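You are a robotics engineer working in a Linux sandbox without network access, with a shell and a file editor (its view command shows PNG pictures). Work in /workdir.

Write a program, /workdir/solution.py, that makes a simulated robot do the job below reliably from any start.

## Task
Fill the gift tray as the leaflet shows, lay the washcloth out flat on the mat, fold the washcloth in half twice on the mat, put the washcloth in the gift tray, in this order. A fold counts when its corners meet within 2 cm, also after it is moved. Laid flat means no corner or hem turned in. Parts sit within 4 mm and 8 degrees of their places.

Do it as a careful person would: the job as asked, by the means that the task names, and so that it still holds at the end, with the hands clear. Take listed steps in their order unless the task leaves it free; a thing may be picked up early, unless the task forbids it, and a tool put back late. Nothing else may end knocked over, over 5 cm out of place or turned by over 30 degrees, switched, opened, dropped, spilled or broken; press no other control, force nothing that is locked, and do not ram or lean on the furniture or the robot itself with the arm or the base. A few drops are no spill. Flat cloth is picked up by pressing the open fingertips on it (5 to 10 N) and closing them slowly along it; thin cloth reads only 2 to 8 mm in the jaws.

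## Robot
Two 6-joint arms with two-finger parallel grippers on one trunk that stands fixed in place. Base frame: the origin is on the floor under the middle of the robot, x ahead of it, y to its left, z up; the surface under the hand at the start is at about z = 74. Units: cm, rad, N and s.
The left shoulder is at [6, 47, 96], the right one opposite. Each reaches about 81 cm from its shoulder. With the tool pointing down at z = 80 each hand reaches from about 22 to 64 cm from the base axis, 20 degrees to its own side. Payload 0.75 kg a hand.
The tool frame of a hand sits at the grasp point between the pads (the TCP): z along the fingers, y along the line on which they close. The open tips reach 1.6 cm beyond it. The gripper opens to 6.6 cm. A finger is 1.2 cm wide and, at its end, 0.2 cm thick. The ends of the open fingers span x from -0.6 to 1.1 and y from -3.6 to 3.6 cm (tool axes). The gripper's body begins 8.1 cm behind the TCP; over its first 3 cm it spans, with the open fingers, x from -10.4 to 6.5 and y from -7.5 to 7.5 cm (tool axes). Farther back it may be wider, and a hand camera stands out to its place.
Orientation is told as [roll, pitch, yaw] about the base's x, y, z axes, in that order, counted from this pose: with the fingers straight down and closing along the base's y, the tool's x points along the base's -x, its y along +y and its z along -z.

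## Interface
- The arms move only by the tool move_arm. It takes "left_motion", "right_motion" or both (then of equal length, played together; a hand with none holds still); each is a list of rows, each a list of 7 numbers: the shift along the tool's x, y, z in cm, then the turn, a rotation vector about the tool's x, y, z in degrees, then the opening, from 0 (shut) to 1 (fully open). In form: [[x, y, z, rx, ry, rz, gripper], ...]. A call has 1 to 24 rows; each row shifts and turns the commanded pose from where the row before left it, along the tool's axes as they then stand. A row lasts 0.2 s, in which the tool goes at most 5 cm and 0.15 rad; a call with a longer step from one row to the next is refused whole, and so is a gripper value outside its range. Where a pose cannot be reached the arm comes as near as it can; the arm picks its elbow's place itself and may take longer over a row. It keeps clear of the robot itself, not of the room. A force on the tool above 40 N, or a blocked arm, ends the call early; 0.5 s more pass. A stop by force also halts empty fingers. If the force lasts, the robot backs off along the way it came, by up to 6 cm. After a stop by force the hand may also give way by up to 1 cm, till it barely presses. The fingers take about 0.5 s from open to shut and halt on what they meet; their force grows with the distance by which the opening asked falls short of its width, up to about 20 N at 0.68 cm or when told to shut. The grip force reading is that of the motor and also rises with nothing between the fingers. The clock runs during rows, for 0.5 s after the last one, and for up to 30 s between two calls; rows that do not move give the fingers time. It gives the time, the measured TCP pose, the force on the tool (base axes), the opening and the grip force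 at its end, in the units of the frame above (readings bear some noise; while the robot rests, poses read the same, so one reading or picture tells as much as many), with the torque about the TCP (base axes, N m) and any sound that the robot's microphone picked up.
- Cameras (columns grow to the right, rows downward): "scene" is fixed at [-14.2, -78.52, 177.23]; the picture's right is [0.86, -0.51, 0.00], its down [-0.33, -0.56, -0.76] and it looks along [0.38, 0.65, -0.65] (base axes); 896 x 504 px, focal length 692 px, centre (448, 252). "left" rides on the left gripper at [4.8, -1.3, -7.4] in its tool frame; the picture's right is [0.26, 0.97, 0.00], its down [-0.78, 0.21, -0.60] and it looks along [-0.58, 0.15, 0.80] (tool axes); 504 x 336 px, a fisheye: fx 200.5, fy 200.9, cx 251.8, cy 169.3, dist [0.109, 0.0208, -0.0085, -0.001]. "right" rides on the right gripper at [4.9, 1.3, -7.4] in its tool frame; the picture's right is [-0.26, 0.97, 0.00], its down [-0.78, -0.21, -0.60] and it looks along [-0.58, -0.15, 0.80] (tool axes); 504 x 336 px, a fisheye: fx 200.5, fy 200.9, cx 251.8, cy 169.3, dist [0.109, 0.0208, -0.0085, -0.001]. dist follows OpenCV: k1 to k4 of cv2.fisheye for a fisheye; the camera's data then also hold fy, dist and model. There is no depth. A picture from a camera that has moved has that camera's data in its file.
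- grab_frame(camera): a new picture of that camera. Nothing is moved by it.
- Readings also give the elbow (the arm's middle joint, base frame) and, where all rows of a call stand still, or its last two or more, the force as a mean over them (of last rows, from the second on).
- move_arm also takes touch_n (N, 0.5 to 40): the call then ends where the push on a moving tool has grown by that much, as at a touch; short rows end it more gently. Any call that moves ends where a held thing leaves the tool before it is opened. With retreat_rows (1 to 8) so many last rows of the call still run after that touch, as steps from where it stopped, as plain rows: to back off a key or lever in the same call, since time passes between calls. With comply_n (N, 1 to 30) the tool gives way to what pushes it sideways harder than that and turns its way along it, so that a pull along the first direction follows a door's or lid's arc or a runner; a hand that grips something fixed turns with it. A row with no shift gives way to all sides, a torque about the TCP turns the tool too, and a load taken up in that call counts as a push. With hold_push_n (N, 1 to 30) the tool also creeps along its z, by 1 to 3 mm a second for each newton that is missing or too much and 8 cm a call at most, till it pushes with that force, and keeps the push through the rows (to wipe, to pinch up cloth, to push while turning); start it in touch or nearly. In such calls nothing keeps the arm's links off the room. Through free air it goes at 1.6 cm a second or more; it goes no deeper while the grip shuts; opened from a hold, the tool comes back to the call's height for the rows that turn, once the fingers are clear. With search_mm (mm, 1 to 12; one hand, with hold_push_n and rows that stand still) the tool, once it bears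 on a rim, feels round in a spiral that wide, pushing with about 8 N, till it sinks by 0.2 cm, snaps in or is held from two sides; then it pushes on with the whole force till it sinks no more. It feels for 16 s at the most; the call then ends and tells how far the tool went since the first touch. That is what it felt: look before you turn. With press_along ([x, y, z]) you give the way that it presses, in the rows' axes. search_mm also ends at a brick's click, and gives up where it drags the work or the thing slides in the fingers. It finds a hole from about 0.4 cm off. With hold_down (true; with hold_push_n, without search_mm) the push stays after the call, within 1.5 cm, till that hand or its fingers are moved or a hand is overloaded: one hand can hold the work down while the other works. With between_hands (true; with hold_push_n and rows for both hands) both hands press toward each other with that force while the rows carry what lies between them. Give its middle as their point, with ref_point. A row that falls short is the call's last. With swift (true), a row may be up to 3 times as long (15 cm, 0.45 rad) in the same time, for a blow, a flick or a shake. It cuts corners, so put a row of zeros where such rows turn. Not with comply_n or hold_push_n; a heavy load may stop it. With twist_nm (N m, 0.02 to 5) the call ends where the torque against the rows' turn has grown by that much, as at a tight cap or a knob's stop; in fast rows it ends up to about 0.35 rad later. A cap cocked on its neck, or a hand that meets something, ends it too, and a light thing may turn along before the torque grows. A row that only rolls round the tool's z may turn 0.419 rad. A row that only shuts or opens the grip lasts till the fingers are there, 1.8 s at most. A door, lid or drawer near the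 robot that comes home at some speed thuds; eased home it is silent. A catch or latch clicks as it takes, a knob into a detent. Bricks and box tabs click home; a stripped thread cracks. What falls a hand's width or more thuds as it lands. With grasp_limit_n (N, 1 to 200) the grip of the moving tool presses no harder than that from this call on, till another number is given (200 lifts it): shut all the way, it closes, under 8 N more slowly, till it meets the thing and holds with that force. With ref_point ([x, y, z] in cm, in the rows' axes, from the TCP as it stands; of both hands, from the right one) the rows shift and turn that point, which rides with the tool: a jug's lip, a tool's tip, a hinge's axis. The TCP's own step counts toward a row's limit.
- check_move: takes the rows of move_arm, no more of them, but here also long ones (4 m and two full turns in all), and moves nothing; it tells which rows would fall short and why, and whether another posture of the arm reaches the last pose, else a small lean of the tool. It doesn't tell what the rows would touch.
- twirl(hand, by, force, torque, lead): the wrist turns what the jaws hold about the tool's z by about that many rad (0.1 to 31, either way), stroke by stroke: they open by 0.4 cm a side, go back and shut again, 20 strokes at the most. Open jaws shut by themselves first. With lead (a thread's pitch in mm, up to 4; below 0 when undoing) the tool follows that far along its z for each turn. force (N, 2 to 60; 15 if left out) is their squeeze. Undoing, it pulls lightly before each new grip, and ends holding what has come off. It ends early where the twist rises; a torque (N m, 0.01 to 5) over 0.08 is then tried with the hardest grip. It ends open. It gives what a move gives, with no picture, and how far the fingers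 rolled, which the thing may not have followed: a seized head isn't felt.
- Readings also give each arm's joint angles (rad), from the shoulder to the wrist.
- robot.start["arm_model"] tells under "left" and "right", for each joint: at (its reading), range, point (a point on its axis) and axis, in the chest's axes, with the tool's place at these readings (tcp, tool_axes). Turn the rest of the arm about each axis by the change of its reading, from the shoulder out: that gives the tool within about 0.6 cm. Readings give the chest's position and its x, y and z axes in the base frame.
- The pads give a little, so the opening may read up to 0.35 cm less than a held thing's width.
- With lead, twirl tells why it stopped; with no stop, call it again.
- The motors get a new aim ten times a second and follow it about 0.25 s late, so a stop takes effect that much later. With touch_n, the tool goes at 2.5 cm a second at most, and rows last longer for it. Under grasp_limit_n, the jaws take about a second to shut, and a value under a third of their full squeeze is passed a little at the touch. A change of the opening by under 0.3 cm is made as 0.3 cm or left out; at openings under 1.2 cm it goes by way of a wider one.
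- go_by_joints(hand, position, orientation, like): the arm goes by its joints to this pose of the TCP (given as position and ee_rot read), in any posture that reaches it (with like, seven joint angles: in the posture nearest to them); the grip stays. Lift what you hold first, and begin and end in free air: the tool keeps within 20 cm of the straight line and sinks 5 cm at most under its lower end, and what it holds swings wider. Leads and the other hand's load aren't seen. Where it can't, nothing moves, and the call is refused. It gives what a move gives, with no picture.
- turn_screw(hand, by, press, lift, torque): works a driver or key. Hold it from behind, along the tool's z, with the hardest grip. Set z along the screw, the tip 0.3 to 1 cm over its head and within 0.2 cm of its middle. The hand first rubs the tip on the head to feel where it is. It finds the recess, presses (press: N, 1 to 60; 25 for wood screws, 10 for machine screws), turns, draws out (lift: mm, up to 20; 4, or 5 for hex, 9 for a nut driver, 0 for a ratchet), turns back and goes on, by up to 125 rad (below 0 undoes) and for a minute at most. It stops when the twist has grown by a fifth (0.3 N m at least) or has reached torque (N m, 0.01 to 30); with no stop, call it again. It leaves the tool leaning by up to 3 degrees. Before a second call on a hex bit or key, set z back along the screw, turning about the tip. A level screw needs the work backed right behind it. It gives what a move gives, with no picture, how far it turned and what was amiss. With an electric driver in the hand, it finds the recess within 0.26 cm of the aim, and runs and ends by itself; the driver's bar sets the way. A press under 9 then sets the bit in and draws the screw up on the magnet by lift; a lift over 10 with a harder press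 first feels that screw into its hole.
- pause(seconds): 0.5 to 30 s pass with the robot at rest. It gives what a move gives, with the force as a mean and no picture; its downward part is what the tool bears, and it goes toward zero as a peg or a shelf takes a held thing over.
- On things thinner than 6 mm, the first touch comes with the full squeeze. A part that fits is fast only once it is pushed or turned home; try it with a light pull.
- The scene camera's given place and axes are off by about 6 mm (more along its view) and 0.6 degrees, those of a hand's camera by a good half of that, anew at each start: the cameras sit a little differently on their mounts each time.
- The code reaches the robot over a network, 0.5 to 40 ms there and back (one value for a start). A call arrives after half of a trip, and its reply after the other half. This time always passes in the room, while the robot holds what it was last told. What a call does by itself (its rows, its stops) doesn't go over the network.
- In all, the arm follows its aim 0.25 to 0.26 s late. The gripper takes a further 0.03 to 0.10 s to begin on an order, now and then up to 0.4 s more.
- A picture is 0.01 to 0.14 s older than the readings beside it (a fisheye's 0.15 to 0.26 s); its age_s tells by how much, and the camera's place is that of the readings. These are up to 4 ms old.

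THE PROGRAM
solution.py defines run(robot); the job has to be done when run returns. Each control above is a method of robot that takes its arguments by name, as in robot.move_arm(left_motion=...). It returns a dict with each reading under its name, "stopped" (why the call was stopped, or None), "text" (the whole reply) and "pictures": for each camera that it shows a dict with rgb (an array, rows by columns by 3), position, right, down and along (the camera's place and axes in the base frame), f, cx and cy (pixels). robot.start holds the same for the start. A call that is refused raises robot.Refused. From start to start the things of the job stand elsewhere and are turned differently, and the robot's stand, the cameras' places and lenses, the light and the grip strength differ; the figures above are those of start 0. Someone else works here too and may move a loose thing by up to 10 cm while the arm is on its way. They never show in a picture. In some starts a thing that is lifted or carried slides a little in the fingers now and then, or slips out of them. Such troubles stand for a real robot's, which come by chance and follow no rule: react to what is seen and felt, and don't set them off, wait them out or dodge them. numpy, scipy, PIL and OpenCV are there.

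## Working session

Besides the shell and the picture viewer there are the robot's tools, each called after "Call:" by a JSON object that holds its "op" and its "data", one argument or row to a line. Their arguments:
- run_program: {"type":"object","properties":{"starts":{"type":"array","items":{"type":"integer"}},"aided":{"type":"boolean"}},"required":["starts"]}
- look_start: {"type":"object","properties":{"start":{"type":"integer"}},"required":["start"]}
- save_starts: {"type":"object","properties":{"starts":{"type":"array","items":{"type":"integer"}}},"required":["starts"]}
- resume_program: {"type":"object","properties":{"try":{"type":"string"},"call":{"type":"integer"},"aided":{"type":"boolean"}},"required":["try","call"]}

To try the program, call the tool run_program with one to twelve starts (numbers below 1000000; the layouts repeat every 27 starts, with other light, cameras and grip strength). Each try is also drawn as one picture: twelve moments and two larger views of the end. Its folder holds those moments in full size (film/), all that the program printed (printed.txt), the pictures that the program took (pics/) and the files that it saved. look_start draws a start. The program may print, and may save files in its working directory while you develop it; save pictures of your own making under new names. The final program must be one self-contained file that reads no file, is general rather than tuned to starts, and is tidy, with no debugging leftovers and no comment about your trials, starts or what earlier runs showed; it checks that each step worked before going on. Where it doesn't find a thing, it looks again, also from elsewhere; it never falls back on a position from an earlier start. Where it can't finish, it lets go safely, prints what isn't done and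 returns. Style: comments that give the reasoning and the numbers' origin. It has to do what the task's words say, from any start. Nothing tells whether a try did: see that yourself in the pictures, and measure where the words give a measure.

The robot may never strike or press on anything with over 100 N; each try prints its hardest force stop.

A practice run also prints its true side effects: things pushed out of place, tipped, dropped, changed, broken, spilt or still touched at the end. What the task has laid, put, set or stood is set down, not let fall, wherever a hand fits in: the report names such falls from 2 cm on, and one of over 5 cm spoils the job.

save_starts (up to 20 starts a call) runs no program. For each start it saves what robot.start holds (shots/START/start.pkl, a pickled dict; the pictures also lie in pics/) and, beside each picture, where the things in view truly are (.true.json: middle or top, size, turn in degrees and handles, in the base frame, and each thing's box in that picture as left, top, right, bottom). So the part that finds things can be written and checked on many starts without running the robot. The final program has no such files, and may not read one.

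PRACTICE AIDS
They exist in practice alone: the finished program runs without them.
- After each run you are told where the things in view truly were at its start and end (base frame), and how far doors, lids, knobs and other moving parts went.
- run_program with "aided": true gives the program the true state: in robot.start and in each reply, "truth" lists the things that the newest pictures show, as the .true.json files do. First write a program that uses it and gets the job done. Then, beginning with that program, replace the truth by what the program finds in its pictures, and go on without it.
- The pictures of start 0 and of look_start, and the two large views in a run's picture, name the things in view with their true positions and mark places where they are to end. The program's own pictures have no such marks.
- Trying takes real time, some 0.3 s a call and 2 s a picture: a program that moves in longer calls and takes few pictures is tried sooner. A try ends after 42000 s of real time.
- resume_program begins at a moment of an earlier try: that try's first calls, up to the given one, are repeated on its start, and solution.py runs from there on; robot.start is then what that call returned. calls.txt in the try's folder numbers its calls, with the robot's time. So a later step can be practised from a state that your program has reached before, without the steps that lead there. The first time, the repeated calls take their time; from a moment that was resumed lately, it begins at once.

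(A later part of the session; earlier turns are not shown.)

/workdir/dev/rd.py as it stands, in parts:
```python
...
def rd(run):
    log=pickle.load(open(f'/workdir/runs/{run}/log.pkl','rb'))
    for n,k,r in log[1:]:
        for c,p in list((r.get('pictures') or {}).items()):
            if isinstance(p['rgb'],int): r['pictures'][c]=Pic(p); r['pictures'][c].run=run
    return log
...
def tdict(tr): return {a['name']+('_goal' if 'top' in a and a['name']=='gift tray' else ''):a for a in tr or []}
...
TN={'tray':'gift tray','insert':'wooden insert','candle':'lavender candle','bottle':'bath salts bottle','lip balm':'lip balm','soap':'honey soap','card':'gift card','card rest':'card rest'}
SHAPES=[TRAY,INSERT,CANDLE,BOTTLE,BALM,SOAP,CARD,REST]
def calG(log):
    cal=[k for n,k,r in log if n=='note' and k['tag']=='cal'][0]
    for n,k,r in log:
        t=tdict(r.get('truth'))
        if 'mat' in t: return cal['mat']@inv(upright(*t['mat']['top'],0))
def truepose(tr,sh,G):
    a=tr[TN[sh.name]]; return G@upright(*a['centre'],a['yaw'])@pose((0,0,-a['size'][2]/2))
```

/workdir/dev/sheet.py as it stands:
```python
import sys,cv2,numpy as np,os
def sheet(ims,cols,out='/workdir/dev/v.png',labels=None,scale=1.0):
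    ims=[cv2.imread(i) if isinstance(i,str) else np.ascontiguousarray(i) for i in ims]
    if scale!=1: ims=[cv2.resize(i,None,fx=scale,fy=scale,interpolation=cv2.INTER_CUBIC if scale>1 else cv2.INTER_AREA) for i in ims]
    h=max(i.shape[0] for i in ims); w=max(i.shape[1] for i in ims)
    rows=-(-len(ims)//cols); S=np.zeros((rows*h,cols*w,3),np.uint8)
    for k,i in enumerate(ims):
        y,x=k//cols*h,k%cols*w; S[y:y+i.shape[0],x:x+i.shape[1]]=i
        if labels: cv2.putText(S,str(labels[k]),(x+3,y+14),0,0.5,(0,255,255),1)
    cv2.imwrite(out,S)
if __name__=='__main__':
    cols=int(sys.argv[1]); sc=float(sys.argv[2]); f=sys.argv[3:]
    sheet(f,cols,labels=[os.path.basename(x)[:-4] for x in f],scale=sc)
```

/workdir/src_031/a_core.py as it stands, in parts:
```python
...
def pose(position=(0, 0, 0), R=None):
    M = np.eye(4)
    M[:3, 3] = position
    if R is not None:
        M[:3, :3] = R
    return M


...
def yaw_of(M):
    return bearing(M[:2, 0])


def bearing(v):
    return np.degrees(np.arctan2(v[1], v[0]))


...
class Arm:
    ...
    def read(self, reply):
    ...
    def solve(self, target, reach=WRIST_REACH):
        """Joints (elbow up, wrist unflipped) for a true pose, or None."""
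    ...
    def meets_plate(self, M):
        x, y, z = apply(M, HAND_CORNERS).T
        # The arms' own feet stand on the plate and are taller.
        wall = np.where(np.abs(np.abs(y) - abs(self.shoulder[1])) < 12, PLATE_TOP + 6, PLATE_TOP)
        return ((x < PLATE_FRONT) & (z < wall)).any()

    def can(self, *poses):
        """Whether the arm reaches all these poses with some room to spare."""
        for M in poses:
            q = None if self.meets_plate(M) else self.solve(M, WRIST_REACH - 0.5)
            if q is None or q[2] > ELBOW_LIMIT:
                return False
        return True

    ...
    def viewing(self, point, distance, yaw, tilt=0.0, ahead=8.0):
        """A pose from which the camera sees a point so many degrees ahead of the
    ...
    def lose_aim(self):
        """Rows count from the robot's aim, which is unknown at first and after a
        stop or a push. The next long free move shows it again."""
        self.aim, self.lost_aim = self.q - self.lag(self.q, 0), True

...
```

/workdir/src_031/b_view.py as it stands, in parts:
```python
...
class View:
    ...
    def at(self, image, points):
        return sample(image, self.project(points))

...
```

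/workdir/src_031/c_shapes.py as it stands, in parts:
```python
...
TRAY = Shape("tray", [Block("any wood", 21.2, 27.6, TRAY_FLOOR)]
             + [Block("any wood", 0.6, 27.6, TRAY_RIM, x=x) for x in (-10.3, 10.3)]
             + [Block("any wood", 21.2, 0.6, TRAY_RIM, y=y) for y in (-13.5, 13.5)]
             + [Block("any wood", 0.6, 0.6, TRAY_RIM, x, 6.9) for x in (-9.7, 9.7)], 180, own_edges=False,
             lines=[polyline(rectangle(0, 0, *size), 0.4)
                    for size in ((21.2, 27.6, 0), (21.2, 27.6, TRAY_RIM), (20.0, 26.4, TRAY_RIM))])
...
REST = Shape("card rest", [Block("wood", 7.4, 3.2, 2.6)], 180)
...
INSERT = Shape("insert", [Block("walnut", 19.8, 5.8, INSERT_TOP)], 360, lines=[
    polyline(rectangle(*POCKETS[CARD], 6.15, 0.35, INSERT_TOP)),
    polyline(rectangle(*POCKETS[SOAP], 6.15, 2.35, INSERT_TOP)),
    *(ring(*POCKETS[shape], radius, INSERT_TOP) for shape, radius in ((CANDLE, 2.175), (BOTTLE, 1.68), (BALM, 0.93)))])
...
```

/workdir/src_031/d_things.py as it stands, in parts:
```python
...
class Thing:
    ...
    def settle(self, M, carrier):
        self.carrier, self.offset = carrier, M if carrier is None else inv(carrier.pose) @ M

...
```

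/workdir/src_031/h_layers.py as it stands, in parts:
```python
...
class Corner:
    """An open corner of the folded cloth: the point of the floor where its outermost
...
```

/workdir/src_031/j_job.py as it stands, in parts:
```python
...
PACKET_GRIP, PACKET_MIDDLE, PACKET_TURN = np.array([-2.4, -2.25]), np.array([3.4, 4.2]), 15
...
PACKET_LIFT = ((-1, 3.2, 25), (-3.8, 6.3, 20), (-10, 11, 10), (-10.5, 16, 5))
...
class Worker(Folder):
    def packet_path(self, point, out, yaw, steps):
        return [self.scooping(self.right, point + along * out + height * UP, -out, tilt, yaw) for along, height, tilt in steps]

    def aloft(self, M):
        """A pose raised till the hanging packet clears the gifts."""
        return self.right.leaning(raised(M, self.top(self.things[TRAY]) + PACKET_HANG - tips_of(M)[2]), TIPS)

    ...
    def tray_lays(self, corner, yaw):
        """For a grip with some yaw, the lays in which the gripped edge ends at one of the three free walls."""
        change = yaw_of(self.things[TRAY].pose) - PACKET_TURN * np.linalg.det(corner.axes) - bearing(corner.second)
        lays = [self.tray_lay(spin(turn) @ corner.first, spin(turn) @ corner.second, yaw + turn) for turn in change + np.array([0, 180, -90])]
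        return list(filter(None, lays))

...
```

```bash
cd /workdir; cat > dev/restore.py <<'E'
"""A Worker in the state of a logged run (calibration, things from the truth) at a call number"""
exec(open('/workdir/dev/rd.py').read())
def say(*a): pass
class Dummy:
    def __init__(s,start): s.start=start
def restore(run,upto):
    log=rd(run); p=Worker(Dummy(log[0][2])); cal=[k for n,k,r in log if n=='note' and k['tag']=='cal'][0]; p.mat=cal['mat']; G=calG(log); tr={}; c=0; last=None
    for a in p.arms: a.errors=cal['errors'][a.name]; a.mounts=cal['mounts'][a.name]
    for n,k,r in log:
        if n not in('note','start'):
            c+=1
            if c>upto: break
        if r.get('truth'): tr.update(tdict(r['truth']))
        if 'left_position' in r and 'left_joint angles' in r: last=r
    for a in p.arms: a.read(last); a.lose_aim()
    T=p.things
    for sh in SHAPES:
        if TN[sh.name] in tr: T[sh].settle(truepose(tr,sh,G),None if sh in(TRAY,REST) else T[TRAY] if sh is INSERT else T[INSERT])
    return p,log,tr,G
def states(log,name): return [k for n,k,r in log if n=='note' and k['tag']=='state' and k['name']==name]
E
cat > /tmp/d4.py <<'E'
exec(open('/workdir/dev/restore.py').read())
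p,log,tr,G=restore('031_start467',461); I=[k for k in states(log,'inspect') if k['n']<=461][-1]; c=Corner(2,I['point'],I['axes'][:,0],I['axes'][:,1]); T=p.things
print(c.point,c.first,c.second,T[TRAY].pose[:3,3],yaw_of(T[TRAY].pose),p.right.errors[:6],p.right.range)
for yaw in bearing(c.second)+np.array([90,-90]):
    path=p.packet_path(c.at(*PACKET_GRIP-0.6,0),c.second,yaw,((0,-1,12),(0,-1,26))+PACKET_LIFT); ab=p.right.viewing(c.at(-1,-1,0),21,yaw,0,5); path=path+[p.aloft(path[-1])]
    print('yaw',yaw,'take',[int(p.right.can(M)) for M in path],[int(p.right.meets_plate(M)) for M in path],ab is not None,[None if p.right.solve(M) is None else float(round(p.right.solve(M)[5],2)) for M in [ab]+path],len(p.tray_lays(c,yaw)))
E
python3 /tmp/d4.py
```

```text
[27.64  6.   74.2 ] [0.07 1.   0.  ] [-1.    0.07  0.  ] [ 45.5  -51.25  74.  ] 33.118127290212 [-0.02  0.    0.    0.07 -0.01 -0.06] [[-3.05  3.05]
 [-1.82  1.22]
 [ 0.03  3.11]
 [-3.05  3.05]
 [-1.83  2.2 ]
 [-3.05  3.05]]
yaw 265.7674772274539 take [0, 1, 0, 0, 1, 1, 1] [0, 0, 0, 0, 0, 0, 0] True [2.87, None, -2.98, None, None, 2.76, 2.71, 2.7] 2
yaw 85.76747722745392 take [1, 1, 1, 1, 1, 1, 1] [0, 0, 0, 0, 0, 0, 0] True [-0.28, -0.13, 0.15, 0.06, -0.11, -0.38, -0.42, -0.43] 2
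```

```bash
cd /workdir; python3 dev/s.py 031_start467 0 9999 'audit' | cut -c1-400; sed -n '/^class Thing/,/^def /p' src/d_things.py | head -70; sed -n '/    def known/,/def clashes/p' src/e_bench.py
```

```text
[36 t34] audit stock tray 0.04,0.01,-0.10,0d | insert 0.02,-0.00,-0.00,0d | card r -0.04,-0.06,-0.04,1d | card -0.04,-0.06,-0.04,1d | soap 0.06,0.04,-0.21,0d | candle 0.04,0.08,-0.22,0d | bottle 0.04,0.07,-0.10,0d | lip ba 0.05,0.06,-0.24,0d
[285 t362] audit filled tray 0.05,-0.05,0.36,-0d | insert 0.04,0.08,0.36,-0d | card r -0.03,0.03,-0.04,-0d | card -0.08,0.06,0.36,-0d | soap 0.14,-0.00,0.36,1d | candle 0.07,0.01,0.36,-1d | bottle -0.10,0.12,0.36,2d | lip ba -0.04,0.04,0.36,12d
class Thing:
    """A shape and its pose, which rides with its carrier: a thing, a hand or None."""

    def __init__(self, shape):
        self.shape, self.name = shape, shape.name
        self.carrier = self.offset = None
        self.origin = self.held_width = None   # where it was taken from, and what the jaws then read
        self.seated, self.sweeps = False, 0

    def settle(self, M, carrier):
        self.carrier, self.offset = carrier, M if carrier is None else inv(carrier.pose) @ M

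    def rides_on(self, carrier):
        return self.carrier is carrier or (isinstance(self.carrier, Thing) and self.carrier.rides_on(carrier))

    @property
    def pose(self):
        return self.offset if self.carrier is None else self.carrier.pose @ self.offset

    @property
    def middle(self):
        return apply(self.pose, self.shape.middle)

    @property
    def points(self):
        return apply(self.pose, self.shape.points)


def lean_of(M):
    def known(self, *but):
        return [thing for thing in self.things.values() if thing.offset is not None and thing not in but]

    def load(self, arm):
        return [thing for thing in self.known() if thing.rides_on(arm)]

    def busy(self, arm):
        """Whether a hand holds a thing, or up to four layers of cloth."""
        return bool(self.load(arm)) or (arm.opening == 0 and 0.12 < arm.width < 1.5)

    def floor(self, point):
        on_mat = np.abs(apply(inv(self.mat), point)[:2]).max() < MAT_HALF
        return MAT_TOP if on_mat else TABLE

    def other(self, arm):
        return self.right if arm is self.left else self.left

    def nearest(self, point):
        return self.left if point[1] > 0 else self.right

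    # ---- moving

    def obstacles(self, *but):
        return np.vstack([np.zeros((0, 3))] + [thing.points for thing in self.known(*but)])

    @staticmethod
    def clashes(M, solids, points):
```

```bash
cd /workdir; cat src/f_tray.py
```

```text
# ---------------------------------------------------------------------------
# Filling the tray
# ---------------------------------------------------------------------------

GIFTS = (SOAP, CANDLE, BOTTLE, BALM)
CLOTH_PLACE = np.array([0.0, -3.3, TRAY_FLOOR])   # the middle of the tray's free part


class Packer(Bench):
    """Steps 1 to 5 of the leaflet."""

    def take_stock(self, views):
        """Finds all the rigid things, and the room that the cloth takes."""
        views = self.survey() + views
        low, high = self.area()
        tray, rest, card = (self.things[shape] for shape in (TRAY, REST, CARD))
        for shape in (TRAY, INSERT) + GIFTS:
            if not self.spot(self.things[shape], views, (low, high)):
                # From afar a bright picture may wash a gift out against the tray's floor.
                self.find(self.things[shape], apply(tray.pose, [(0, -5, 0), (0, 5, 0)]) if shape in GIFTS else ())
        # The tray looks the same from both ends, but the gifts leave the insert's bay free.
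        if np.mean([apply(inv(tray.pose), self.things[shape].middle)[1] for shape in GIFTS]) > 0:
            places = {shape: self.things[shape].pose for shape in GIFTS}
            tray.settle(tray.pose @ upright(0, 0, 0, 180), None)
            for shape, place in places.items():
                self.things[shape].settle(place, self.things[shape].carrier)
        for shape in GIFTS:
            self.face(self.things[shape], yaw_of(tray.pose))
        # The rest is of the tray's wood, so it is sought beside the tray.
        if not self.spot(rest, views, ((low[0], tray.points[:, 1].max() + 2), high)):
            self.find(rest)
        # The card stands 0.8 cm above the rest's foot, with its print (its -y) to the front.
        self.face(rest, -90)
        card.settle(rest.pose @ pose((0, 0, 0.8)), rest)
        self.cloth_points = cloth_hull(views, (low, high))

    @staticmethod
    def face(thing, yaw):
        """Of the turns of a standing thing that look alike, takes the nearest to a yaw."""
        if thing.pose[2, 2] > 0.9:
            change = yaw - yaw_of(thing.pose)
            turn = change - (wrap(change, thing.shape.period) if thing.shape.period else 0)
            thing.settle(thing.pose @ upright(0, 0, 0, turn), thing.carrier)

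    def tray_shift(self):
        """The least shift that takes the tray off the mat, leaves a hand room between the mat
        and the gifts, and brings all that is to be done in the tray within easy reach, but
        takes it no nearer to the leaflet behind the mat."""
        tray, arm = self.things[TRAY].pose, self.right
        outline = apply(tray, TRAY.edges(None)[::3, :3])
        work = apply(tray, [(-8.3, 10.2, 0), (8.3, 10.2, 0), (-5, -8, 0), (5, -8, 0)])

        def depth_behind_mat(points):
            return points[np.abs(points[:, 1] - self.mat[1, 3]) < 36, 0].max(initial=0)

        def off_mat(points):
            return np.abs(apply(inv(self.mat), points)[:, :2]).max(1).min() - MAT_HALF

        def cost(shift):
            reach = norm((work + shift - arm.shoulder)[:, :2])
            faults = [2.5 - off_mat(outline + shift), 9 - off_mat(work[:2] + shift),
                      28 - reach.min(), reach.max() - 55, 27 - (work + shift)[:, 0].min(),
                      depth_behind_mat(outline + shift) - max(56, depth_behind_mat(outline)),
                      *np.minimum(self.area()[0], outline.min(0)[:2]) - (outline + shift).min(0)[:2]]
            return norm(shift) + 10 * np.maximum(faults, 0).sum()

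        return min(level_grid((-14, -28), (12, 8), 1.0, 0.0).reshape(-1, 3), key=cost)

    def clear_mat(self):
        """Draws the tray aside by its wall, if it is in the way or out of reach."""
        tray, arm = self.things[TRAY], self.right
        shift = self.tray_shift()
        say("tray shift", shift)
        if norm(shift) < 1.5:
            return
        shift = shift + unit(shift)   # the arm trails, and the tray may turn a little
        points, way = self.obstacles(tray), tray.pose[:3, :3].T @ unit(shift)
        choices = []
        for *point, dx, dy, _ in polyline(rectangle(0, 0, 20.6, 27.0, TRAY_RIM - 1.2), 0.5):
            beside_stop = abs(point[1] - 6.9) < 2
            if beside_stop or min(10.3 - abs(point[0]), 13.5 - abs(point[1]), key=lambda gap: gap < 0.1) < 2:
                continue
            for flip in (90, 270):
                grip = Grip(np.array(point), bearing((dx, dy)) + flip, 0.6, 2.6)
                M = tray.pose @ grip.tool
                # Drawn along a line through its middle, the tray does not turn.
                cost = abs(np.cross(point, way)[2]) + 3 * (point @ way < 0) + abs(wrap(yaw_of(M) - 180)) / 200
                choices.append((cost, len(choices), grip, M))
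        for _, _, grip, M in sorted(choices):
            if arm.can(M, backed(M, 4), shifted(M, shift)) and not self.clashes(M, hand_solids(grip.opening, 0.3), points):
                break
        else:
            raise Trouble("the tray cannot be drawn off the mat")
        self.drag(arm, tray, grip, shift)
        if norm(self.tray_shift()) > 2.5:
            raise Lost("the tray is not yet clear of the mat")

    def drag(self, arm, thing, grip, shift, limit=200):
        """Draws a thing, with what it stands in, over the table."""
        target = self.close_on(arm, thing, grip, limit)
        self.move(arm, shifted(target, shift), speed=6, free=False)
        base = thing.carrier or thing
        base.settle(shifted(base.pose, (arm.tool - target)[:3, 3] * (1, 1, 0)), None)
        self.let_go(arm, thing, thing.carrier)
        self.find(base)

    def shoving(self, thing, place, way, gap):
        """The pose in which both fingertips are about to push a block across its length:
        in the insert's widest pocket, or else behind it. They lean so that the hand stays on
        the side away from the robot's plate."""
        wall = (*POCKETS[SOAP], 0) if thing.shape is INSERT else (0, 0, 0)
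        wall = apply(place, wall) + way * (1.15 if thing.shape is INSERT else -thing.shape.size[1] / 2)
        outward = way * np.sign(way[0])
        point = wall - way * (0.65 + gap) + UP * (thing.shape.size[2] - 0.9)
        return self.left.hand(point, bearing(outward), 20, bearing(-outward), TIPS)

    def shove(self, thing, goal):
        arm = self.left
        way = thing.pose[:3, 1] * np.sign(thing.pose[:3, 1] @ (goal - thing.pose)[:3, 3])
        self.travel(arm, raised(self.shoving(thing, thing.pose, way, 0.5), 4), 3.6)
        if not self.refit(thing, self.look(arm)):
            raise Lost(f"the {thing.name} is no longer where it was")
        way = thing.pose[:3, 1] * np.sign(thing.pose[:3, 1] @ way)
        start, end = self.shoving(thing, thing.pose, way, 0.5), shifted(thing.pose, (goal - thing.pose)[:3, 3] @ way * way)
        self.move(arm, raised(start, 1.6), speed=8)
        self.creep(arm, raised(start, 1.4), TIPS, 0.15, 2)
        # Fingers that land on the block's top draw it along by friction.
        self.move(arm, start, speed=2, free=False, touch_n=9)
        self.move(arm, raised(self.shoving(thing, end, way, -0.4), min(0.5, arm.tool[2, 3] - start[2, 3])), speed=5, free=False)
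        self.move(arm, shifted(arm.tool, -0.4 * way), shifted(arm.tool, 5 * UP - 0.4 * way), speed=10)
        thing.settle(end, None)
        self.find(thing)

    def free_at(self, thing, place, margin):
        """Whether a thing would stand there wholly on the table, with so much room round it."""
        points = np.vstack([self.obstacles(thing, *self.riders(thing)), self.cloth_points])
        own = apply(place, thing.shape.points[::7])
        return own[:, 0].min() > self.area()[0][0] and cdist(own[:, :2], points[:, :2]).min() > margin

    def meeting_place(self, arm, thing, stance, next_grip):
        """A free place between the arms where one of them can set a thing down in a
        stance, so that both this grip and the next are easy; None if there is none."""
        def stretch(spot):
            return max(norm(spot - side.shoulder[:2]) for side in self.arms) + 8 / (spot[0] - 26)

        found = []
        for x, y in sorted(itertools.product(range(30, 47, 4), range(-16, 9, 4)), key=stretch):
            for turn in (0, 30, -30, 60, -60, 90, -90, 120, -120, 150, -150, 180):
                place = upright(x, y, self.floor((x, y, 0)), yaw_of(thing.pose) + turn) @ stance
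                first = self.free_at(thing, place, 3.5) and self.best_grip(arm, thing, thing.pose, place)
                second = first and next_grip(place)
                if second:
                    found.append((first.cost + second.cost + abs(turn) / 300, len(found), place))
                    if found[-1][0] < 0.8:
                        return place
            if len(found) > 5:
                break
        return min(found)[2] if found else None

    def carry(self, arm, thing, goal):
        if thing.carrier is not arm:
            self.take(arm, thing, goal)
        self.set_down(arm, thing, goal)

    def within_reach(self, thing, place, outward):
        """Moves a place away from the robot till the left hand could grip a thing
        there from above, and a little more, since a pushed thing falls short."""
        grip = Grip(UP * GRIPS[thing.shape][0][0], 90, 0, 0).tool
        for step in np.arange(0, 12, 0.5):
            M = shifted(place, outward * (step - 0.8))
            if any(self.left.can(M @ upright(0, 0, 0, turn) @ grip) for turn in (0, 180)):
                break
        return shifted(place, outward * step)

    def off_plate(self, thing):
        """Gets the insert or the rest out from beside the plate, where no hand can close on it."""
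        arm, outward = self.left, thing.pose[:3, 1] * np.sign(thing.pose[0, 1])
        place = self.within_reach(thing, shifted(thing.pose, outward * 1.5), outward)
        if thing.shape is REST:
            # There is no room for the fingers behind it, but its card can be held. The grip is
            # gentle and low, or the rest would tip, and by the faces as soon as they are in reach.
            card, shift = self.things[CARD], (place - thing.pose)[:3, 3]
            options = [Grip(UP * 2.7, closing + flip, width, opening, tilt) for _, closing, width, opening in GRIPS[CARD]
                       for tilt in (0, 15, -15, 25, -25) for flip in (0, 180)]
            for grip in options:
                M = card.pose @ grip.tool
                if arm.can(shifted(M, -0.7 * outward), backed(M, 7), shifted(M, shift)):
                    return self.drag(arm, card, grip, shift, 8)
            raise Trouble("the card rest cannot be reached")
        grip = self.best_grip(arm, thing, place)
        in_the_way = self.clashes(self.shoving(thing, place, outward, 0), hand_solids(3.6, 1.5), self.obstacles(thing))
        if in_the_way or not (self.free_at(thing, place, 1.5) and grip and grip.cost < 2.5):
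            self.persist(self.things[REST], lambda: self.bring(CARD))
        if not self.best_grip(arm, thing, thing.pose):
            self.shove(thing, place)

    def stand_up(self, thing):
        """Stands a fallen gift up. The hand has to lean by 45 degrees before and after,
        so a gift that lies among other things is first laid down in the open."""
        def erect(place):
            middle = apply(place, thing.shape.middle)
            turn = rot(unit(np.cross(place[:3, 2], UP)) * np.arccos(place[2, 2]))
            return pose((*middle[:2], self.floor(middle)), turn @ place[:3, :3])

        def next_grip(place):
            return self.best_grip(self.right, thing, place, erect(place))

        if thing.carrier is not None or not next_grip(thing.pose):
            stance = max(thing.shape.stances, key=lambda M: abs(M[2, :3] @ thing.pose[2, :3]))
            if stance[2, :3] @ thing.pose[2, :3] < 0:   # it lies on the opposite side
                stance = stance @ upright(0, 0, 0, 180)
            arms = [arm for arm in (self.right, self.left) if self.best_grip(arm, thing, thing.pose)]
            place = self.meeting_place(arms[0], thing, stance, next_grip) if arms else None
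            if place is None:
                raise Lost(f"the fallen {thing.name} cannot be gripped")
            self.carry(arms[0], thing, place)
            self.find(thing)
        self.carry(self.right, thing, erect(thing.pose))
        self.find(thing)

    def bring(self, shape):
        """Passes a part on till the right hand can take it straight to its seat.
        The card cannot stand alone, so it comes in its rest."""
        thing, goal = self.things[shape], self.things[TRAY].pose @ BAY
        goal = goal if shape is INSERT else goal @ SEATS[shape]
        load = thing.carrier if thing.carrier is self.things[REST] else thing
        if shape in GIFTS and lean_of(thing.pose) > 60 and thing.carrier not in self.arms:
            self.stand_up(thing)

        def last_grip(place):
            return self.best_grip(self.right, thing, place @ inv(load.pose) @ thing.pose, goal)

        grip = thing.carrier is self.right or last_grip(load.pose)
        if grip is True or grip and grip.cost < 3.5:
            return
        if load.shape is REST and self.rest_home is None:
            self.rest_home = load.pose
        for _ in range(3 if load.shape in (INSERT, REST) and load.carrier is None else 0):
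            if load.pose[0, 3] < 33 and not any(self.best_grip(arm, load, load.pose) for arm in self.arms):
                self.off_plate(load)
        for arm in [load.carrier] if load.carrier in self.arms else self.arms:
            place = self.best_grip(arm, load, load.pose) and self.meeting_place(arm, load, np.eye(4), last_grip)
            if place is not None:
                return self.carry(arm, load, place)
        raise Lost(f"the {thing.name} cannot be brought within reach")

    def seated(self, shape, views):
        """Whether pictures show a part level, down in its seat and within 3 mm of its middle.
        The insert may have drawn the tray along; there is no other place within 1.2 cm
        where it could lie on the tray's floor."""
        thing, host = self.things[shape], self.things[TRAY if shape is INSERT else INSERT]
        seat = host.pose @ SEATS[shape]
        M, share, _ = max((fit_shape(shape, seat, views, self.known(thing), reach, (0.5, 0.5, 0.3, 0.03, 0.03, 0.1))
                           for reach in (5.0, 12.0)), key=lambda fit: fit[1])
        miss = to_six(inv(seat) @ M)
        say("seated", shape.name, miss * [1, 1, 1, 57, 57, 57], round(share, 2))
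        return (share > LEAST_SHARE.get(shape, 0.4) and norm(miss[:2]) < (1.2 if shape is INSERT else 0.3)
                and abs(miss[2]) < 0.45 and norm(miss[3:]) < np.radians(6))

    def pack(self, shape):
        """Takes a part with the right hand and puts it into its seat."""
        arm, thing, tray = self.right, self.things[shape], self.things[TRAY]
        host = tray if shape is INSERT else self.things[INSERT]
        for gift in (self.things[gift] for gift in GIFTS if shape is INSERT):
            # A gift that was knocked over may lie in the insert's bay.
            if lean_of(gift.pose) > 60 and gift.carrier is tray and apply(inv(tray.pose), gift.points)[:, 1].max() > 6.5:
                self.persist(gift, lambda: self.stand_up(gift))
        self.bring(shape)
        if thing.carrier is not arm:
            if shape is INSERT:
                self.find(tray)   # once it is held, the insert hides most of the tray
            self.take(arm, thing, host.pose @ SEATS[shape])
        depth, tries = (TRAY_RIM - TRAY_FLOOR, 1) if shape is INSERT else (POCKET_DEPTH, 8 if shape is CARD else 4)
        if not self.fit_in(arm, thing, host, SEATS[shape], depth, tries):
            if shape is not CARD:   # the card cannot stand by itself
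                self.set_down(arm, thing, thing.origin)
            raise Lost(f"the {thing.name} would not go into the {host.name}")
        # From above, a leaning part looks much like an upright one, so it is seen from the side too.
        views = [self.look(arm)]
        for side in (-8, 8):
            aside = arm.leaning(shifted(arm.tool, side * host.pose[:3, 1] + 2 * UP))
            if len(views) < 2 and arm.can(aside):
                self.travel(arm, aside)
                views.append(self.look(arm))
        for again in (False, True):
            if again:
                views = self.views_of(arm, thing.middle, 22)
            if host is not tray and views:
                self.refit(host, views[0])
            thing.seated = bool(views) and self.seated(shape, views)
            if thing.seated:
                self.refit(self.things[INSERT], views[0])
                return
        raise Lost(f"the {thing.name} is not in its seat")

    def return_rest(self):
        """Puts the rest back where it stood; the last bit toward the plate it is pushed."""
        rest, home = self.things[REST], self.rest_home
        if home is not None and norm((rest.pose - home)[:2, 3]) > 6.5:
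            outward = home[:3, 1] * np.sign(home[0, 1])
            self.carry(self.left, rest, self.within_reach(rest, home, outward))
        if home is not None and norm((rest.pose - home)[:2, 3]) > 2.5:
            self.shove(rest, home)

    def fill_tray(self):
        things = self.things
        self.rest_home = None
        self.persist(things[TRAY], self.clear_mat)
        for shape in (INSERT, CARD) + GIFTS:
            self.persist(things[shape], lambda: self.pack(shape))
        self.persist(things[REST], self.return_rest)
```

```bash
cd /workdir; sed -n '30,543p' src/e_bench.py
```

```text
        self.width, self.opening, self.cost = width, opening, 0.0


# For each shape, best first: the height of the fingertips above its foot, the
# direction of closing, its width there and the opening. In its place the insert
# stands 1.1 cm above the rim, and the gifts have neighbours along x, but for the
# soap, which has the card along y. The tips end 1.3 cm or more above the insert.
GRIPS = {INSERT: [(2.2, 90, 5.8, 6.6)], REST: [(0.9, 90, 3.2, 5.0)],
         CARD: [(3.4, 90, 0.25, 3.0), (4.6, 0, 6.0, 6.6)], SOAP: [(2.9, 0, 6.0, 6.6), (2.9, 90, 2.2, 4.2)],
         CANDLE: [(2.9, 90, 4.2, 6.2)], BOTTLE: [(3.3, 90, 3.2, 5.2)], BALM: [(3.6, 90, 1.7, 3.8)]}


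def grips(shape, places):
    """The grips with level jaws and fingers from above at all of a thing's places,
    the most upright first. Past 50 degrees the hand's body would touch the table."""
    # An insert that has fallen among the gifts may have to be taken off its middle.
    offsets = (0, 4, -4) if shape is INSERT and places[0][2, 3] > MAT_TOP + 0.25 else (0,)
    kinds, found = [(pose((x, 0, height)), *kind) for x in offsets for height, *kind in GRIPS[shape]], []
    if shape is SOAP:   # lying flat, it can also be taken by its top and its foot
        kinds.append((pose(shape.middle, rot([0, np.pi / 2, 0])), 0, shape.size[2], 6.2))
    elif not shape.period and min(map(lean_of, places)) > 45:   # a drum may have rolled up to a wall
        height, closing, width, _ = GRIPS[shape][0]
        kinds += [(pose((0, 0, height + along)), closing, width, width + 0.9) for along in (0, -1.3, 1.3, -2.2)]
    for rank, (frame, closing, width, opening) in enumerate(kinds):
        # On a thing that lies, the tips reach past its middle as far as the table allows.
        room = (places[0] @ frame)[2, 3] - apply(places[0], shape.points)[:, 2].min()
        for flip, tilt in itertools.product((0, 180), range(-90, 91, 5)):
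            grip = Grip(np.zeros(3), closing + flip, width, opening, tilt)
            lean = lean_of(places[0] @ frame @ grip.tool)
            bite = min(0.9, room - 0.15 - np.sin(np.radians(lean))) * (lean_of(places[0]) > 45)
            grip.tool = frame @ backed(grip.tool, -max(0.0, bite))
            tools = [place @ grip.tool for place in places]
            grip.cost = max(map(lean_of, tools)) / 10 + 10 * rank
            if all(M[2, 2] < 0 and lean_of(M) <= 51 and abs(M[2, 1]) < 0.4 for M in tools):
                found.append(grip)
    return sorted(found, key=lambda grip: grip.cost)


# The arm strays by 2 to 3 mm even on a short way, and the seats leave 1.5 to 2 mm
# in all. So a part comes in tilted and short of its seat: its low side dips in,
# meets the far wall and draws the light tray along, till the high side drops in too.
# The slopes along x and y (degrees) are about two thirds of those that would jam.
ENTRY_SLOPES = {INSERT: (3, 4.5), CARD: (6, 12), SOAP: (7, 7), CANDLE: (10, 10), BOTTLE: (13, 13), BALM: (18, 18)}
ENTRY_SHORT, ENTRY_PAST = 0.28, 0.2


class Entry:
    """A sweep of a part over its seat in a level direction, in the axes of the seat's rim."""

    def __init__(self, shape, way, across_first=True):
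        self.way = np.sign(way) if shape.period else unit(way)
        self.slope = np.radians(ENTRY_SLOPES[shape]) * self.way[:2]
        self.start = -ENTRY_SHORT * self.way
        dips = np.abs(self.slope) * shape.size[:2] / 2
        # A block goes in along one axis, is levelled that way, and then goes along the other.
        # Going across first, its long sides guide it; going across last, they square the tray to it.
        axes = np.eye(3)[[1, 0] if across_first else [0, 1]]
        self.legs = list(self.way * axes) if shape.period else [self.way]
        self.last_shares = axes[1, :2]
        # The height of the foot's middle when it lands, and of its high side above that at the end.
        self.landing, self.dip = (dips[0] - dips[1], dips @ self.last_shares) if shape.period else (0.0, norm(dips))
        # Between the legs, the foot's height and the shares of its slopes.
        self.between = (-self.landing, (1, 1)) if across_first else (-self.dip, self.last_shares)
        self.clearance = dips[0] if shape.period else self.dip
        self.push = self.way if across_first else self.legs[-1]

    def at(self, place, z, shares=(1, 1)):
        return pose(place * (1, 1, 0) + UP * z, rot(np.cross(UP, np.r_[self.slope * shares, 0])))


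# The share of a thing's edge points that a true fit has at least, where it is not 0.45.
LEAST_SHARE = {TRAY: 0.3, CARD: 0.3, INSERT: 0.55}


class Bench(Body):
    """The robot with what it knows of its table."""

    def __init__(self, robot):
        super().__init__(robot)
        self.things = {shape: Thing(shape) for shape in (TRAY, INSERT, REST, CARD, SOAP, CANDLE, BOTTLE, BALM)}
        self.mat = None
        self.cloth_points = np.zeros((0, 3))

    def known(self, *but):
        return [thing for thing in self.things.values() if thing.offset is not None and thing not in but]

    def load(self, arm):
        return [thing for thing in self.known() if thing.rides_on(arm)]

    def busy(self, arm):
        """Whether a hand holds a thing, or up to four layers of cloth."""
        return bool(self.load(arm)) or (arm.opening == 0 and 0.12 < arm.width < 1.5)

    def floor(self, point):
        on_mat = np.abs(apply(inv(self.mat), point)[:2]).max() < MAT_HALF
        return MAT_TOP if on_mat else TABLE

    def other(self, arm):
        return self.right if arm is self.left else self.left

    def nearest(self, point):
        return self.left if point[1] > 0 else self.right

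    # ---- moving

    def obstacles(self, *but):
        return np.vstack([np.zeros((0, 3))] + [thing.points for thing in self.known(*but)])

    @staticmethod
    def clashes(M, solids, points):
        """Whether solids in the tool frame would hold any of the points at the pose M."""
        return inside(apply(inv(M), points[norm(points - M[:3, 3]) < 22]), solids).any()

    def solids(self, arm, width, margin):
        """The hand and a box round each thing that it carries, in the tool frame."""
        solids = hand_solids(width, margin)
        for thing in self.load(arm):
            to_thing = inv(thing.pose) @ arm.tool
            box = box_solid(thing.shape.low - margin, thing.shape.high + margin)
            solids.append(np.c_[box[:, :3] @ to_thing[:3, :3], box[:, 3] - box[:, :3] @ to_thing[:3, 3]])
        return solids

    def move(self, arm, *path, **options):
        arrived = super().move(arm, *path, **options)
        self.check_hold(arm)
        return arrived

    def travel(self, arm, goal, opening=None, speed=25.0):
        """Goes up, across and down to a pose. A load goes no higher than it takes to
        clear the things on the way: what slips from a low hand does not fall far."""
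        self.make_way(self.other(arm), goal)
        load, start = self.load(arm), arm.tool
        solids = self.solids(arm, max(arm.width, opening or 0), 0.8)
        points = np.vstack([self.obstacles(*load), self.cloth_points])
        lowest = min(start[2, 3], goal[2, 3]) if load else TABLE + 12
        for z in lowest + np.arange(0, 24):
            ends = [M if z <= M[2, 3] else arm.leaning(raised(M, z - M[2, 3])) for M in (start, goal)]
            joints = [arm.solve(M, WRIST_REACH + 0.7) for M in ends]
            if any(q is None for q in joints):
                continue
            way = [pose(ends[0][:3, 3] + share * (ends[1] - ends[0])[:3, 3],
                        arm.true(joints[0] + share * (joints[1] - joints[0]))[:3, :3])
                   for share in np.linspace(0, 1, 24)[1:-1]]
            # Under way the arm sags by up to 1.5 cm more than where it comes to rest.
            sags = [min(1.5, *(norm((M - end)[:2, 3]) / 3 for end in ends)) for M in way]
            if not any(self.clashes(raised(M, -sag), solids, points) or arm.meets_plate(M) for M, sag in zip(way, sags)):
                break
        path = [M for M, plain in zip(ends, (start, goal)) if M is not plain] + [goal]
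        if not self.move(arm, *path, speed=speed, opening=opening):
            raise Lost(f"the {arm.name} hand was stopped on its way")

    def parking(self, arm):
        return arm.reaching((30, arm.side * 38, 102), -arm.side * 50, 10)

    def rise(self, arm):
        """Lifts a low hand straight up, clear of all that stands on the table."""
        above = arm.leaning(raised(arm.tool, TABLE + 13 - arm.tool[2, 3]))
        if arm.tool[2, 3] < TABLE + 11.5 and arm.can(above):
            self.move(arm, above)

    def make_way(self, arm, goal):
        """Parks an empty hand if it is within 32 cm of where the other one is going."""
        near = arm.side * (arm.tool[1, 3] - goal[1, 3]) < 32
        if near and not self.busy(arm) and norm(arm.tool[:3, 3] - self.parking(arm)[:3, 3]) > 3:
            self.rise(arm)
            self.move(arm, self.parking(arm), speed=25)

    # ---- looking

    def area(self):
        """The table within reach; it ends 2.4 cm before the mat, and 70 cm either side of its middle."""
        x, y = self.mat[:2, 3]
        return (x - MAT_HALF - 1.4, max(-72, y - 66)), (68, min(60, y + 66))

    def survey(self, turn=0.0):
        """Pictures of the whole table from three distances a side. A loaded hand stays."""
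        arms = [arm for arm in self.arms if not self.busy(arm)]
        views = [self.look(arm) for arm in self.arms if arm not in arms]
        for arm in arms:
            self.rise(arm)
        for x, z, tilt in ((26, 103, 0), (37, 104, 4), (45, 102, 16)):
            paths = {arm: [arm.reaching((x, arm.side * (31 - turn / 3), z), -arm.side * turn, tilt)] for arm in arms}
            self.move_both(paths, 25, {arm: FULL_OPEN for arm in arms})
            views += [self.look(arm) for arm in arms]
        return views

    def views_of(self, arm, point, distance):
        """Pictures of a place from two sides, for depth."""
        views = []
        for turn, ahead in ((-35, 0), (35, 14)):
            M = arm.viewing(point, distance, arm.azimuth(point) + turn, 0, ahead)
            if M is not None:
                aside = shifted(M, heading(arm.azimuth(point) + 90) * turn * distance / 130)
                self.travel(arm, aside if arm.can(aside) else M, FULL_OPEN)
                views.append(self.look(arm))
        return views

    def spot(self, thing, views, area, fallen=False):
        """Searches pictures for a thing; True if it is there."""
        floors = [TABLE + 0.25]
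        insert = self.things[INSERT]
        if thing.shape in POCKETS and insert.carrier is self.things[TRAY]:
            floors += [insert.pose[2, 3] + INSERT_TOP - depth for depth in (0, POCKET_DEPTH)]
        if thing.shape is CARD:
            floors.append(TABLE + 0.9)   # in its rest
        riders = [other for other in self.known() if other.rides_on(thing)]
        last, seat = None if thing.offset is None else thing.pose, None
        host = self.things[TRAY] if thing is insert else insert
        if thing.shape in SEATS and last is not None and host.rides_on(self.things[TRAY]) | (thing is insert):
            seat = host.pose @ SEATS[thing.shape]
            seat = seat if norm((seat - last)[:2, 3]) < 3 else None
        M = search(thing.shape, views, self.known(thing, *riders), area, floors, last, seat, fallen)
        if M is None:
            return False
        if thing.offset is not None and thing.shape.period < 360 and M[2, 2] > 0.9:
            # Of the turns that look alike, the one nearest to the last known is meant.
            change = yaw_of(thing.pose) - yaw_of(M)
            M = M @ upright(0, 0, 0, change - (wrap(change, 180) if thing.shape.period else 0))
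        support = self.support(thing, M)
        if lean_of(M) > 60:   # the pictures tell the height of a lying thing less well than its floor does
            floor = support.pose[2, 3] + TRAY_FLOOR if support else self.floor(M[:3, 3])
            M = raised(M, max(0.0, floor - apply(M, thing.shape.points)[:, 2].min()))
        thing.settle(M, support)
        if thing.shape is TRAY and insert.seated:
            any(self.refit(insert, view) for view in views)
        return True

    def support(self, thing, M):
        """The thing that another one stands in, if any."""
        for shape in (INSERT, REST, TRAY) if thing.shape in POCKETS else (TRAY,) if thing.shape is INSERT else ():
            host = self.things[shape]
            if host.offset is not None and (np.abs(apply(inv(host.pose), M[:3, 3])[:2]) < shape.size[:2] / 2).all():
                return host
        return None

    def around(self, place):
        low, high = self.area()
        return np.maximum(place[:2] - 16, low), np.minimum(place[:2] + 16, high)

    def find(self, thing, places=(), fallen=False):
        """Looks for a thing round its last place, or closely at other likely places,
        and then over the whole table, twice. Returns the pictures that show it."""
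        spots = [] if thing.offset is None else [(thing.middle, 30), (thing.middle, 19)]
        for place, distance in spots + [(place, 19) for place in places]:
            place = np.r_[place[:2], TABLE + 2]
            arm = self.nearest(place)
            if self.busy(arm):   # the other hand looks across, from well away
                arm, distance = self.other(arm), distance + 22
            views = self.views_of(arm, place, distance)
            if views and self.spot(thing, views, self.around(place), fallen):
                return views
        for turn in (0, 60):
            views = self.survey(turn)
            if self.spot(thing, views, self.area(), fallen):
                return views
        raise Trouble(f"the {thing.name} was not found")

    def refit(self, thing, view, swivels=()):
        """Corrects a thing's pose by a close picture; False if it is not about there.
        A held thing is also tried as if it had swivelled in the jaws by so many degrees."""
        if thing.shape is CARD and isinstance(thing.carrier, Thing):
            thing = thing.carrier   # seen from above, a standing card is a mere line
        held = isinstance(thing.carrier, Arm)
        spread, axes = (HELD, view.tool) if held else (ASKEW if 5 < lean_of(thing.pose) < 85 else RESTING, None)
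        reaches = (5.0, 11.0, 25.0)
        if thing.shape is TRAY:
            # From close by its pale, parallel edges are mistaken for one another, and
            # the pictures that found it are better. This one only confirms them.
            spread, reaches = np.array(RESTING) / 25, (3.5,)
        fits = []
        while len(fits) < len(reaches) and not any(fit[1] > 0.75 for fit in fits):
            fits.append(fit_shape(thing.shape, thing.pose, [view], self.known(thing), reaches[len(fits)], spread, axes))
        M, share, count = max(fits, key=lambda fit: fit[1])
        for swivel in swivels:
            guess = view.tool @ pose(R=rot([0, np.radians(swivel), 0])) @ thing.offset
            fit = fit_shape(thing.shape, guess, [view], self.known(thing), 14.0, spread, axes)
            if fit[1] > share + 0.08:
                M, share, count = fit
        say("refit", thing.name, "held" * held, to_six(inv(thing.pose) @ M) * [1, 1, 1, 57, 57, 57], round(share, 2), count)
        if share < LEAST_SHARE.get(thing.shape, 0.45) or count < 20:
            return False
        if thing.shape is INSERT and thing.seated:
            # The insert is a close fit in the tray and far easier to see, so it places both.
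            tray = M @ inv(BAY)
            thing.carrier.settle(upright(*tray[:2, 3], M[2, 3] - TRAY_FLOOR, yaw_of(tray)), None)
        else:
            thing.settle(M, thing.carrier)
        return True

    # ---- taking and setting down

    def riders(self, thing):
        return [other for other in self.known() if other.rides_on(thing)]

    def top(self, thing):
        return max(other.points[:, 2].max() for other in [thing] + self.riders(thing))

    def best_grip(self, arm, thing, *places):
        """The cheapest grip that suits all the places, or None. Leaning costs, and so
        does a wrist near the end of its roll, which leaves no room to correct."""
        points, best = self.obstacles(thing, *self.riders(thing)), None
        for grip in grips(thing.shape, places):
            tools = [place @ grip.tool for place in places]
            if best and grip.cost >= best.cost:
                break
            if not all(arm.can(M, backed(M, 4)) for M in tools):
                continue
            if any(self.clashes(M, hand_solids(grip.opening if M is tools[0] else grip.width + 0.8, 0.1), points)
                   for M in tools):
                continue
            roll = max(abs(arm.solve(M)[5]) for M in tools)
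            grip.cost += roll / 10 + 10 * max(0.0, roll - 2.7)
            if not best or grip.cost < best.cost:
                best = grip
        return best

    def check_hold(self, arm):
        """Raises Lost if the thing in a hand has slipped out: the jaws have closed."""
        for thing in self.load(arm):
            if thing.carrier is arm and arm.width < 0.5 * thing.held_width:
                thing.settle(thing.pose, None)
                raise Lost(f"the {thing.name} slipped out of the {arm.name} hand")

    def close_on(self, arm, thing, grip, limit=200):
        """Brings the jaws round a thing and shuts them. Returns the tool's target."""
        depth = self.top(thing) - apply(thing.pose @ grip.tool, TIPS)[2]
        self.travel(arm, arm.leaning(backed(thing.pose @ grip.tool, depth + 2.5)), grip.opening)
        # The last look comes as late as it can, for the thing may have been moved.
        if not self.refit(thing, self.look(arm)):
            raise Lost(f"the {thing.name} is no longer where it was")
        target = thing.pose @ grip.tool
        self.move(arm, backed(target, depth + 0.7), speed=10)
        self.creep(arm, backed(target, depth + 0.5), TIPS, 0.15, 2)
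        arrived = self.move(arm, target, speed=3, free=False, touch_n=20)
        # Too deep a grip would bring the fingertips down on the rim of the thing's seat, or into it.
        excess = (inv(target) @ arm.tool)[2, 3]
        if arrived and (excess > 0.22 or excess < -0.4 and norm(arm.force) < 5):
            say("excess", excess)
            self.move(arm, backed(target, 0.6 * excess), speed=3, free=False, touch_n=20)
        say("take", thing.name, apply(inv(target), apply(arm.tool, TIPS)) - TIPS, arm.force)
        if (inv(target) @ arm.tool)[2, 3] > -0.6:
            self.grip(arm, 0, limit)
            say("width", arm.width, arm.squeeze)
            # The pads give by up to 0.35 cm.
            if max(grip.width - 0.5, grip.width / 3) < arm.width < grip.width + 0.25:
                return target
            self.grip(arm, grip.opening)
        self.move(arm, backed(target, depth + 2.0), speed=10)
        raise Lost(f"the {arm.name} hand missed the {thing.name}")

    def take(self, arm, thing, goal):
        """Grips a thing so that it can be set down at the goal, and lifts it clear."""
        grip = self.best_grip(arm, thing, thing.pose, goal)
        if grip is None:
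            raise Lost(f"the {arm.name} hand has no grip on the {thing.name}")
        target = self.close_on(arm, thing, grip)
        # A thing that stands in a seat must leave it straight up.
        lift = 2.4 if thing.carrier in (self.things[REST], self.things[INSERT]) else 1.5
        # Closing centres the thing between the pads, and squares it to them.
        slide = (inv(arm.tool) @ target)[:3, 3] * (1, 0, 1)
        thing.origin, thing.held_width = thing.pose, arm.width
        thing.settle(arm.tool @ pose(slide) @ inv(grip.tool), arm)
        self.move(arm, raised(target, lift), speed=8)

    def let_go(self, arm, thing, carrier):
        """Opens the jaws by no more than neighbours allow, and backs off."""
        thing.settle(thing.pose, carrier)
        self.grip(arm, min(arm.width + 1.4, FULL_OPEN))
        self.move(arm, arm.leaning(backed(arm.tool, self.top(thing) - apply(arm.tool, TIPS)[2] + 2.5)), speed=12)

    def hover(self, arm, thing, goal):
        """Carries a thing to a pose and sees how it now sits in the jaws."""
        self.travel(arm, goal @ inv(thing.offset), speed=18)
        view = self.look(arm)
        self.check_hold(arm)
        self.refit(thing, view)
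        return view

    def set_down(self, arm, thing, goal):
        self.hover(arm, thing, raised(goal, 1.5))
        self.move(arm, raised(goal, -0.25) @ inv(thing.offset), speed=6, free=False)
        say("set down", thing.name, to_six(inv(goal) @ thing.pose), arm.force)
        self.let_go(arm, thing, None)
        thing.settle(shifted(goal, (thing.pose - goal)[:3, 3] * (1, 1, 0)), None)

    def lookout(self, arm, thing, host, mouth):
        """A place near a seat's mouth from where the held thing leaves edges of the
        host in view, both lengthwise and across. Near and low places are preferred."""
        solids, points = self.solids(arm, arm.width, 0.6), self.obstacles(thing)
        stand_in, choices = Thing(thing.shape), [(0.0, (0, 0, 7))]
        for offset in itertools.product((0, -5, 5), (4, -4, 10), (2.5, 7)):
            stand_in.settle(mouth @ pose(offset), None)
            M = stand_in.pose @ inv(thing.offset)
            if arm.can(M) and not self.clashes(M, solids, points):
                edges = visible_edges(host.shape, host.pose, arm.view.moved_to(M), self.known(host, thing) + [stand_in])
                shown = min(45, *np.abs(edges[:, 3:5]).sum(0))
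                choices.append((shown - norm(offset) / 2 - 2 * offset[2], offset))
        return mouth @ pose(max(choices)[1])

    def entries(self, arm, thing, host, mouth):
        """The sweeps that the arm can make without touching the parts nearby. It
        strays most along its reach, so those that go that way come first."""
        inward = host.pose[:3, :3].T @ heading(arm.azimuth(mouth[:3, 3]) + 180) * (1, 1, 0)
        solids, points, found = hand_solids(arm.width, 0.15), self.obstacles(thing), []
        for turn in (0, 180, 90, 270):
            way = spin(turn) @ inward
            if thing.shape is INSERT:
                way[1] = 1.0   # toward the end wall, not the small stops
            entry = Entry(thing.shape, way, thing.shape is not INSERT or thing.sweeps % 2 == 0)
            tools = [mouth @ M @ inv(thing.offset) for M in (entry.at(entry.start, 1.0), entry.at(0.4 * entry.way, -0.5))]
            if arm.can(*tools) and not any(self.clashes(M, solids, points) for M in tools):
                found.append(entry)
        return found

    def sweep(self, arm, thing, mouth, entry, depth):
        """Works a held part into its seat; True if it went all the way down."""
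        def go(place, z, shares, speed=1.5):
            self.move(arm, mouth @ entry.at(place, z, shares) @ inv(thing.offset), speed=speed, free=False)
            say("sweep", np.r_[place[:2], z], to_six(inv(mouth) @ thing.pose) * [1, 1, 1, 57, 57, 57], arm.force)
            return (inv(mouth) @ thing.pose)[:3, 3]

        above = mouth @ entry.at(entry.start, entry.clearance + 0.5) @ inv(thing.offset)
        self.travel(arm, raised(above, 0.7), speed=12)
        self.move(arm, above, speed=4)
        self.creep(arm, above, thing.offset[:3, 3], 0.15, 2)
        say("way", entry.way)
        # The arm gives by 1 cm to 8 N, and a part that hangs by one end swivels in the jaws
        # from 5 N on. So the aim lies only 3 mm below the part, and runs ahead of it
        # till friction is overcome.
        aim, shares = entry.start, (1, 1)
        foot = go(aim, entry.landing - 0.3, shares, 2)
        rim = max(0.0, foot[2] - entry.landing)
        for leg in entry.legs:
            if leg is not entry.legs[0]:
                foot = go(aim + 0.2 * entry.legs[0], rim + entry.between[0] - 0.25, entry.between[1])
                aim, shares = foot + 0.1 * entry.legs[0], entry.last_shares
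            for lead in (0.3, 0.7, 1.1):
                aim = aim + leg * (ENTRY_PAST + lead - aim @ leg)
                foot = go(aim, max(foot[2] - 0.25, -0.7), shares)
                if foot @ leg > ENTRY_PAST - 0.05:
                    break
        # It keeps pushing on, tilted, till the high side is well below the rim.
        for z in (0.55, 0.85):
            aim = aim + 0.25 * entry.push
            foot = go(aim, rim - entry.dip - z, shares)
            if foot[2] < rim - entry.dip - 0.25:
                foot = go(foot, min(foot[2] - 0.3, -1.1), (0, 0), 2)
                return go(foot, -depth - 0.4, (0, 0), 3)[2] < rim + 0.45 - depth
        return False

    def tap(self, arm, card, mouth):
        """Pictures do not tell how far the card stands out of the jaws, and it slides under a
        push. So it is touched down on the wood between its slot and the soap's pocket."""
        place = mouth @ pose((0, -0.82, 0))
        self.travel(arm, raised(place, 1.2) @ inv(card.offset), speed=12)
        self.move(arm, raised(place, -0.45) @ inv(card.offset), speed=3, free=False)
        say("tap", to_six(inv(place) @ card.pose) * [1, 1, 1, 57, 57, 57], arm.force)
        card.settle(raised(card.pose, (mouth - card.pose)[2, 3]), arm)

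    def fit_in(self, arm, thing, host, seat, depth, tries):
        """Puts a held thing into its seat (a pose in the host), so deep below a rim.
        False if it would not go in; it is then still held."""
        def mouth():
            return host.pose @ raised(seat, depth)

        for _ in range(tries):
            view = self.hover(arm, thing, self.lookout(arm, thing, host, mouth()))
            if not self.refit(host, view):
                self.find(self.things[TRAY])
                self.refit(host, self.hover(arm, thing, self.lookout(arm, thing, host, mouth())))
            entries = self.entries(arm, thing, host, mouth())
            if not entries:
                break
            if thing.shape is CARD:
                self.tap(arm, thing, mouth())
            # Each try takes another way; the insert takes each in both orders of its legs.
            entry = entries[thing.sweeps // (2 if thing.shape is INSERT else 1) % len(entries)]
            thing.sweeps += 1
            if self.sweep(arm, thing, mouth(), entry, depth):
                # The tray has come along: the seat is where the part is.
                tray = self.things[TRAY]
                tray.settle(shifted(tray.pose, (thing.pose - host.pose @ seat)[:3, 3] * (1, 1, 0)), None)
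                self.let_go(arm, thing, host)
                thing.settle(host.pose @ seat, host)
                return True
            # It may have swivelled, so it comes out with room to spare and is looked at.
            height = mouth()[2, 3] + 1.0 + thing.shape.size[0] / 10 - thing.pose[2, 3]
            self.move(arm, arm.leaning(raised(arm.tool, height)), speed=6)
            self.refit(thing, self.look(arm), (-10, 10, -20, 20, -30, 30))
        return False

    def persist(self, thing, step, tries=8):
        """Runs a step on a thing; after a failed grasp it finds the thing and starts over."""
        for _ in range(tries):
            try:
                return step()
            except MISHAPS as reason:
                say("LOST", reason)
                # Jaws that have shut over a pocket would grip it from inside as they open.
                for arm in self.arms:
                    if not self.busy(arm):
                        self.rise(arm)
                # It may have been moved along with what it stands in.
                tray, rest = self.things[TRAY], self.things[REST]
                if thing.rides_on(tray):
                    self.find(tray)
                sought = rest if thing.rides_on(rest) else thing
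                if not isinstance(sought.carrier, Arm):
                    views = self.find(sought, fallen=True)
                    # What has fallen may have knocked the gifts over.
                    for gift in self.known(sought, *(self.things[shape] for shape in (TRAY, INSERT, REST, CARD))):
                        if gift.carrier in (tray, None) and norm(gift.middle - sought.middle) < 18:
                            self.spot(gift, views, self.around(gift.middle), fallen=True)
        raise Trouble(f"the {thing.name} could not be handled")
```

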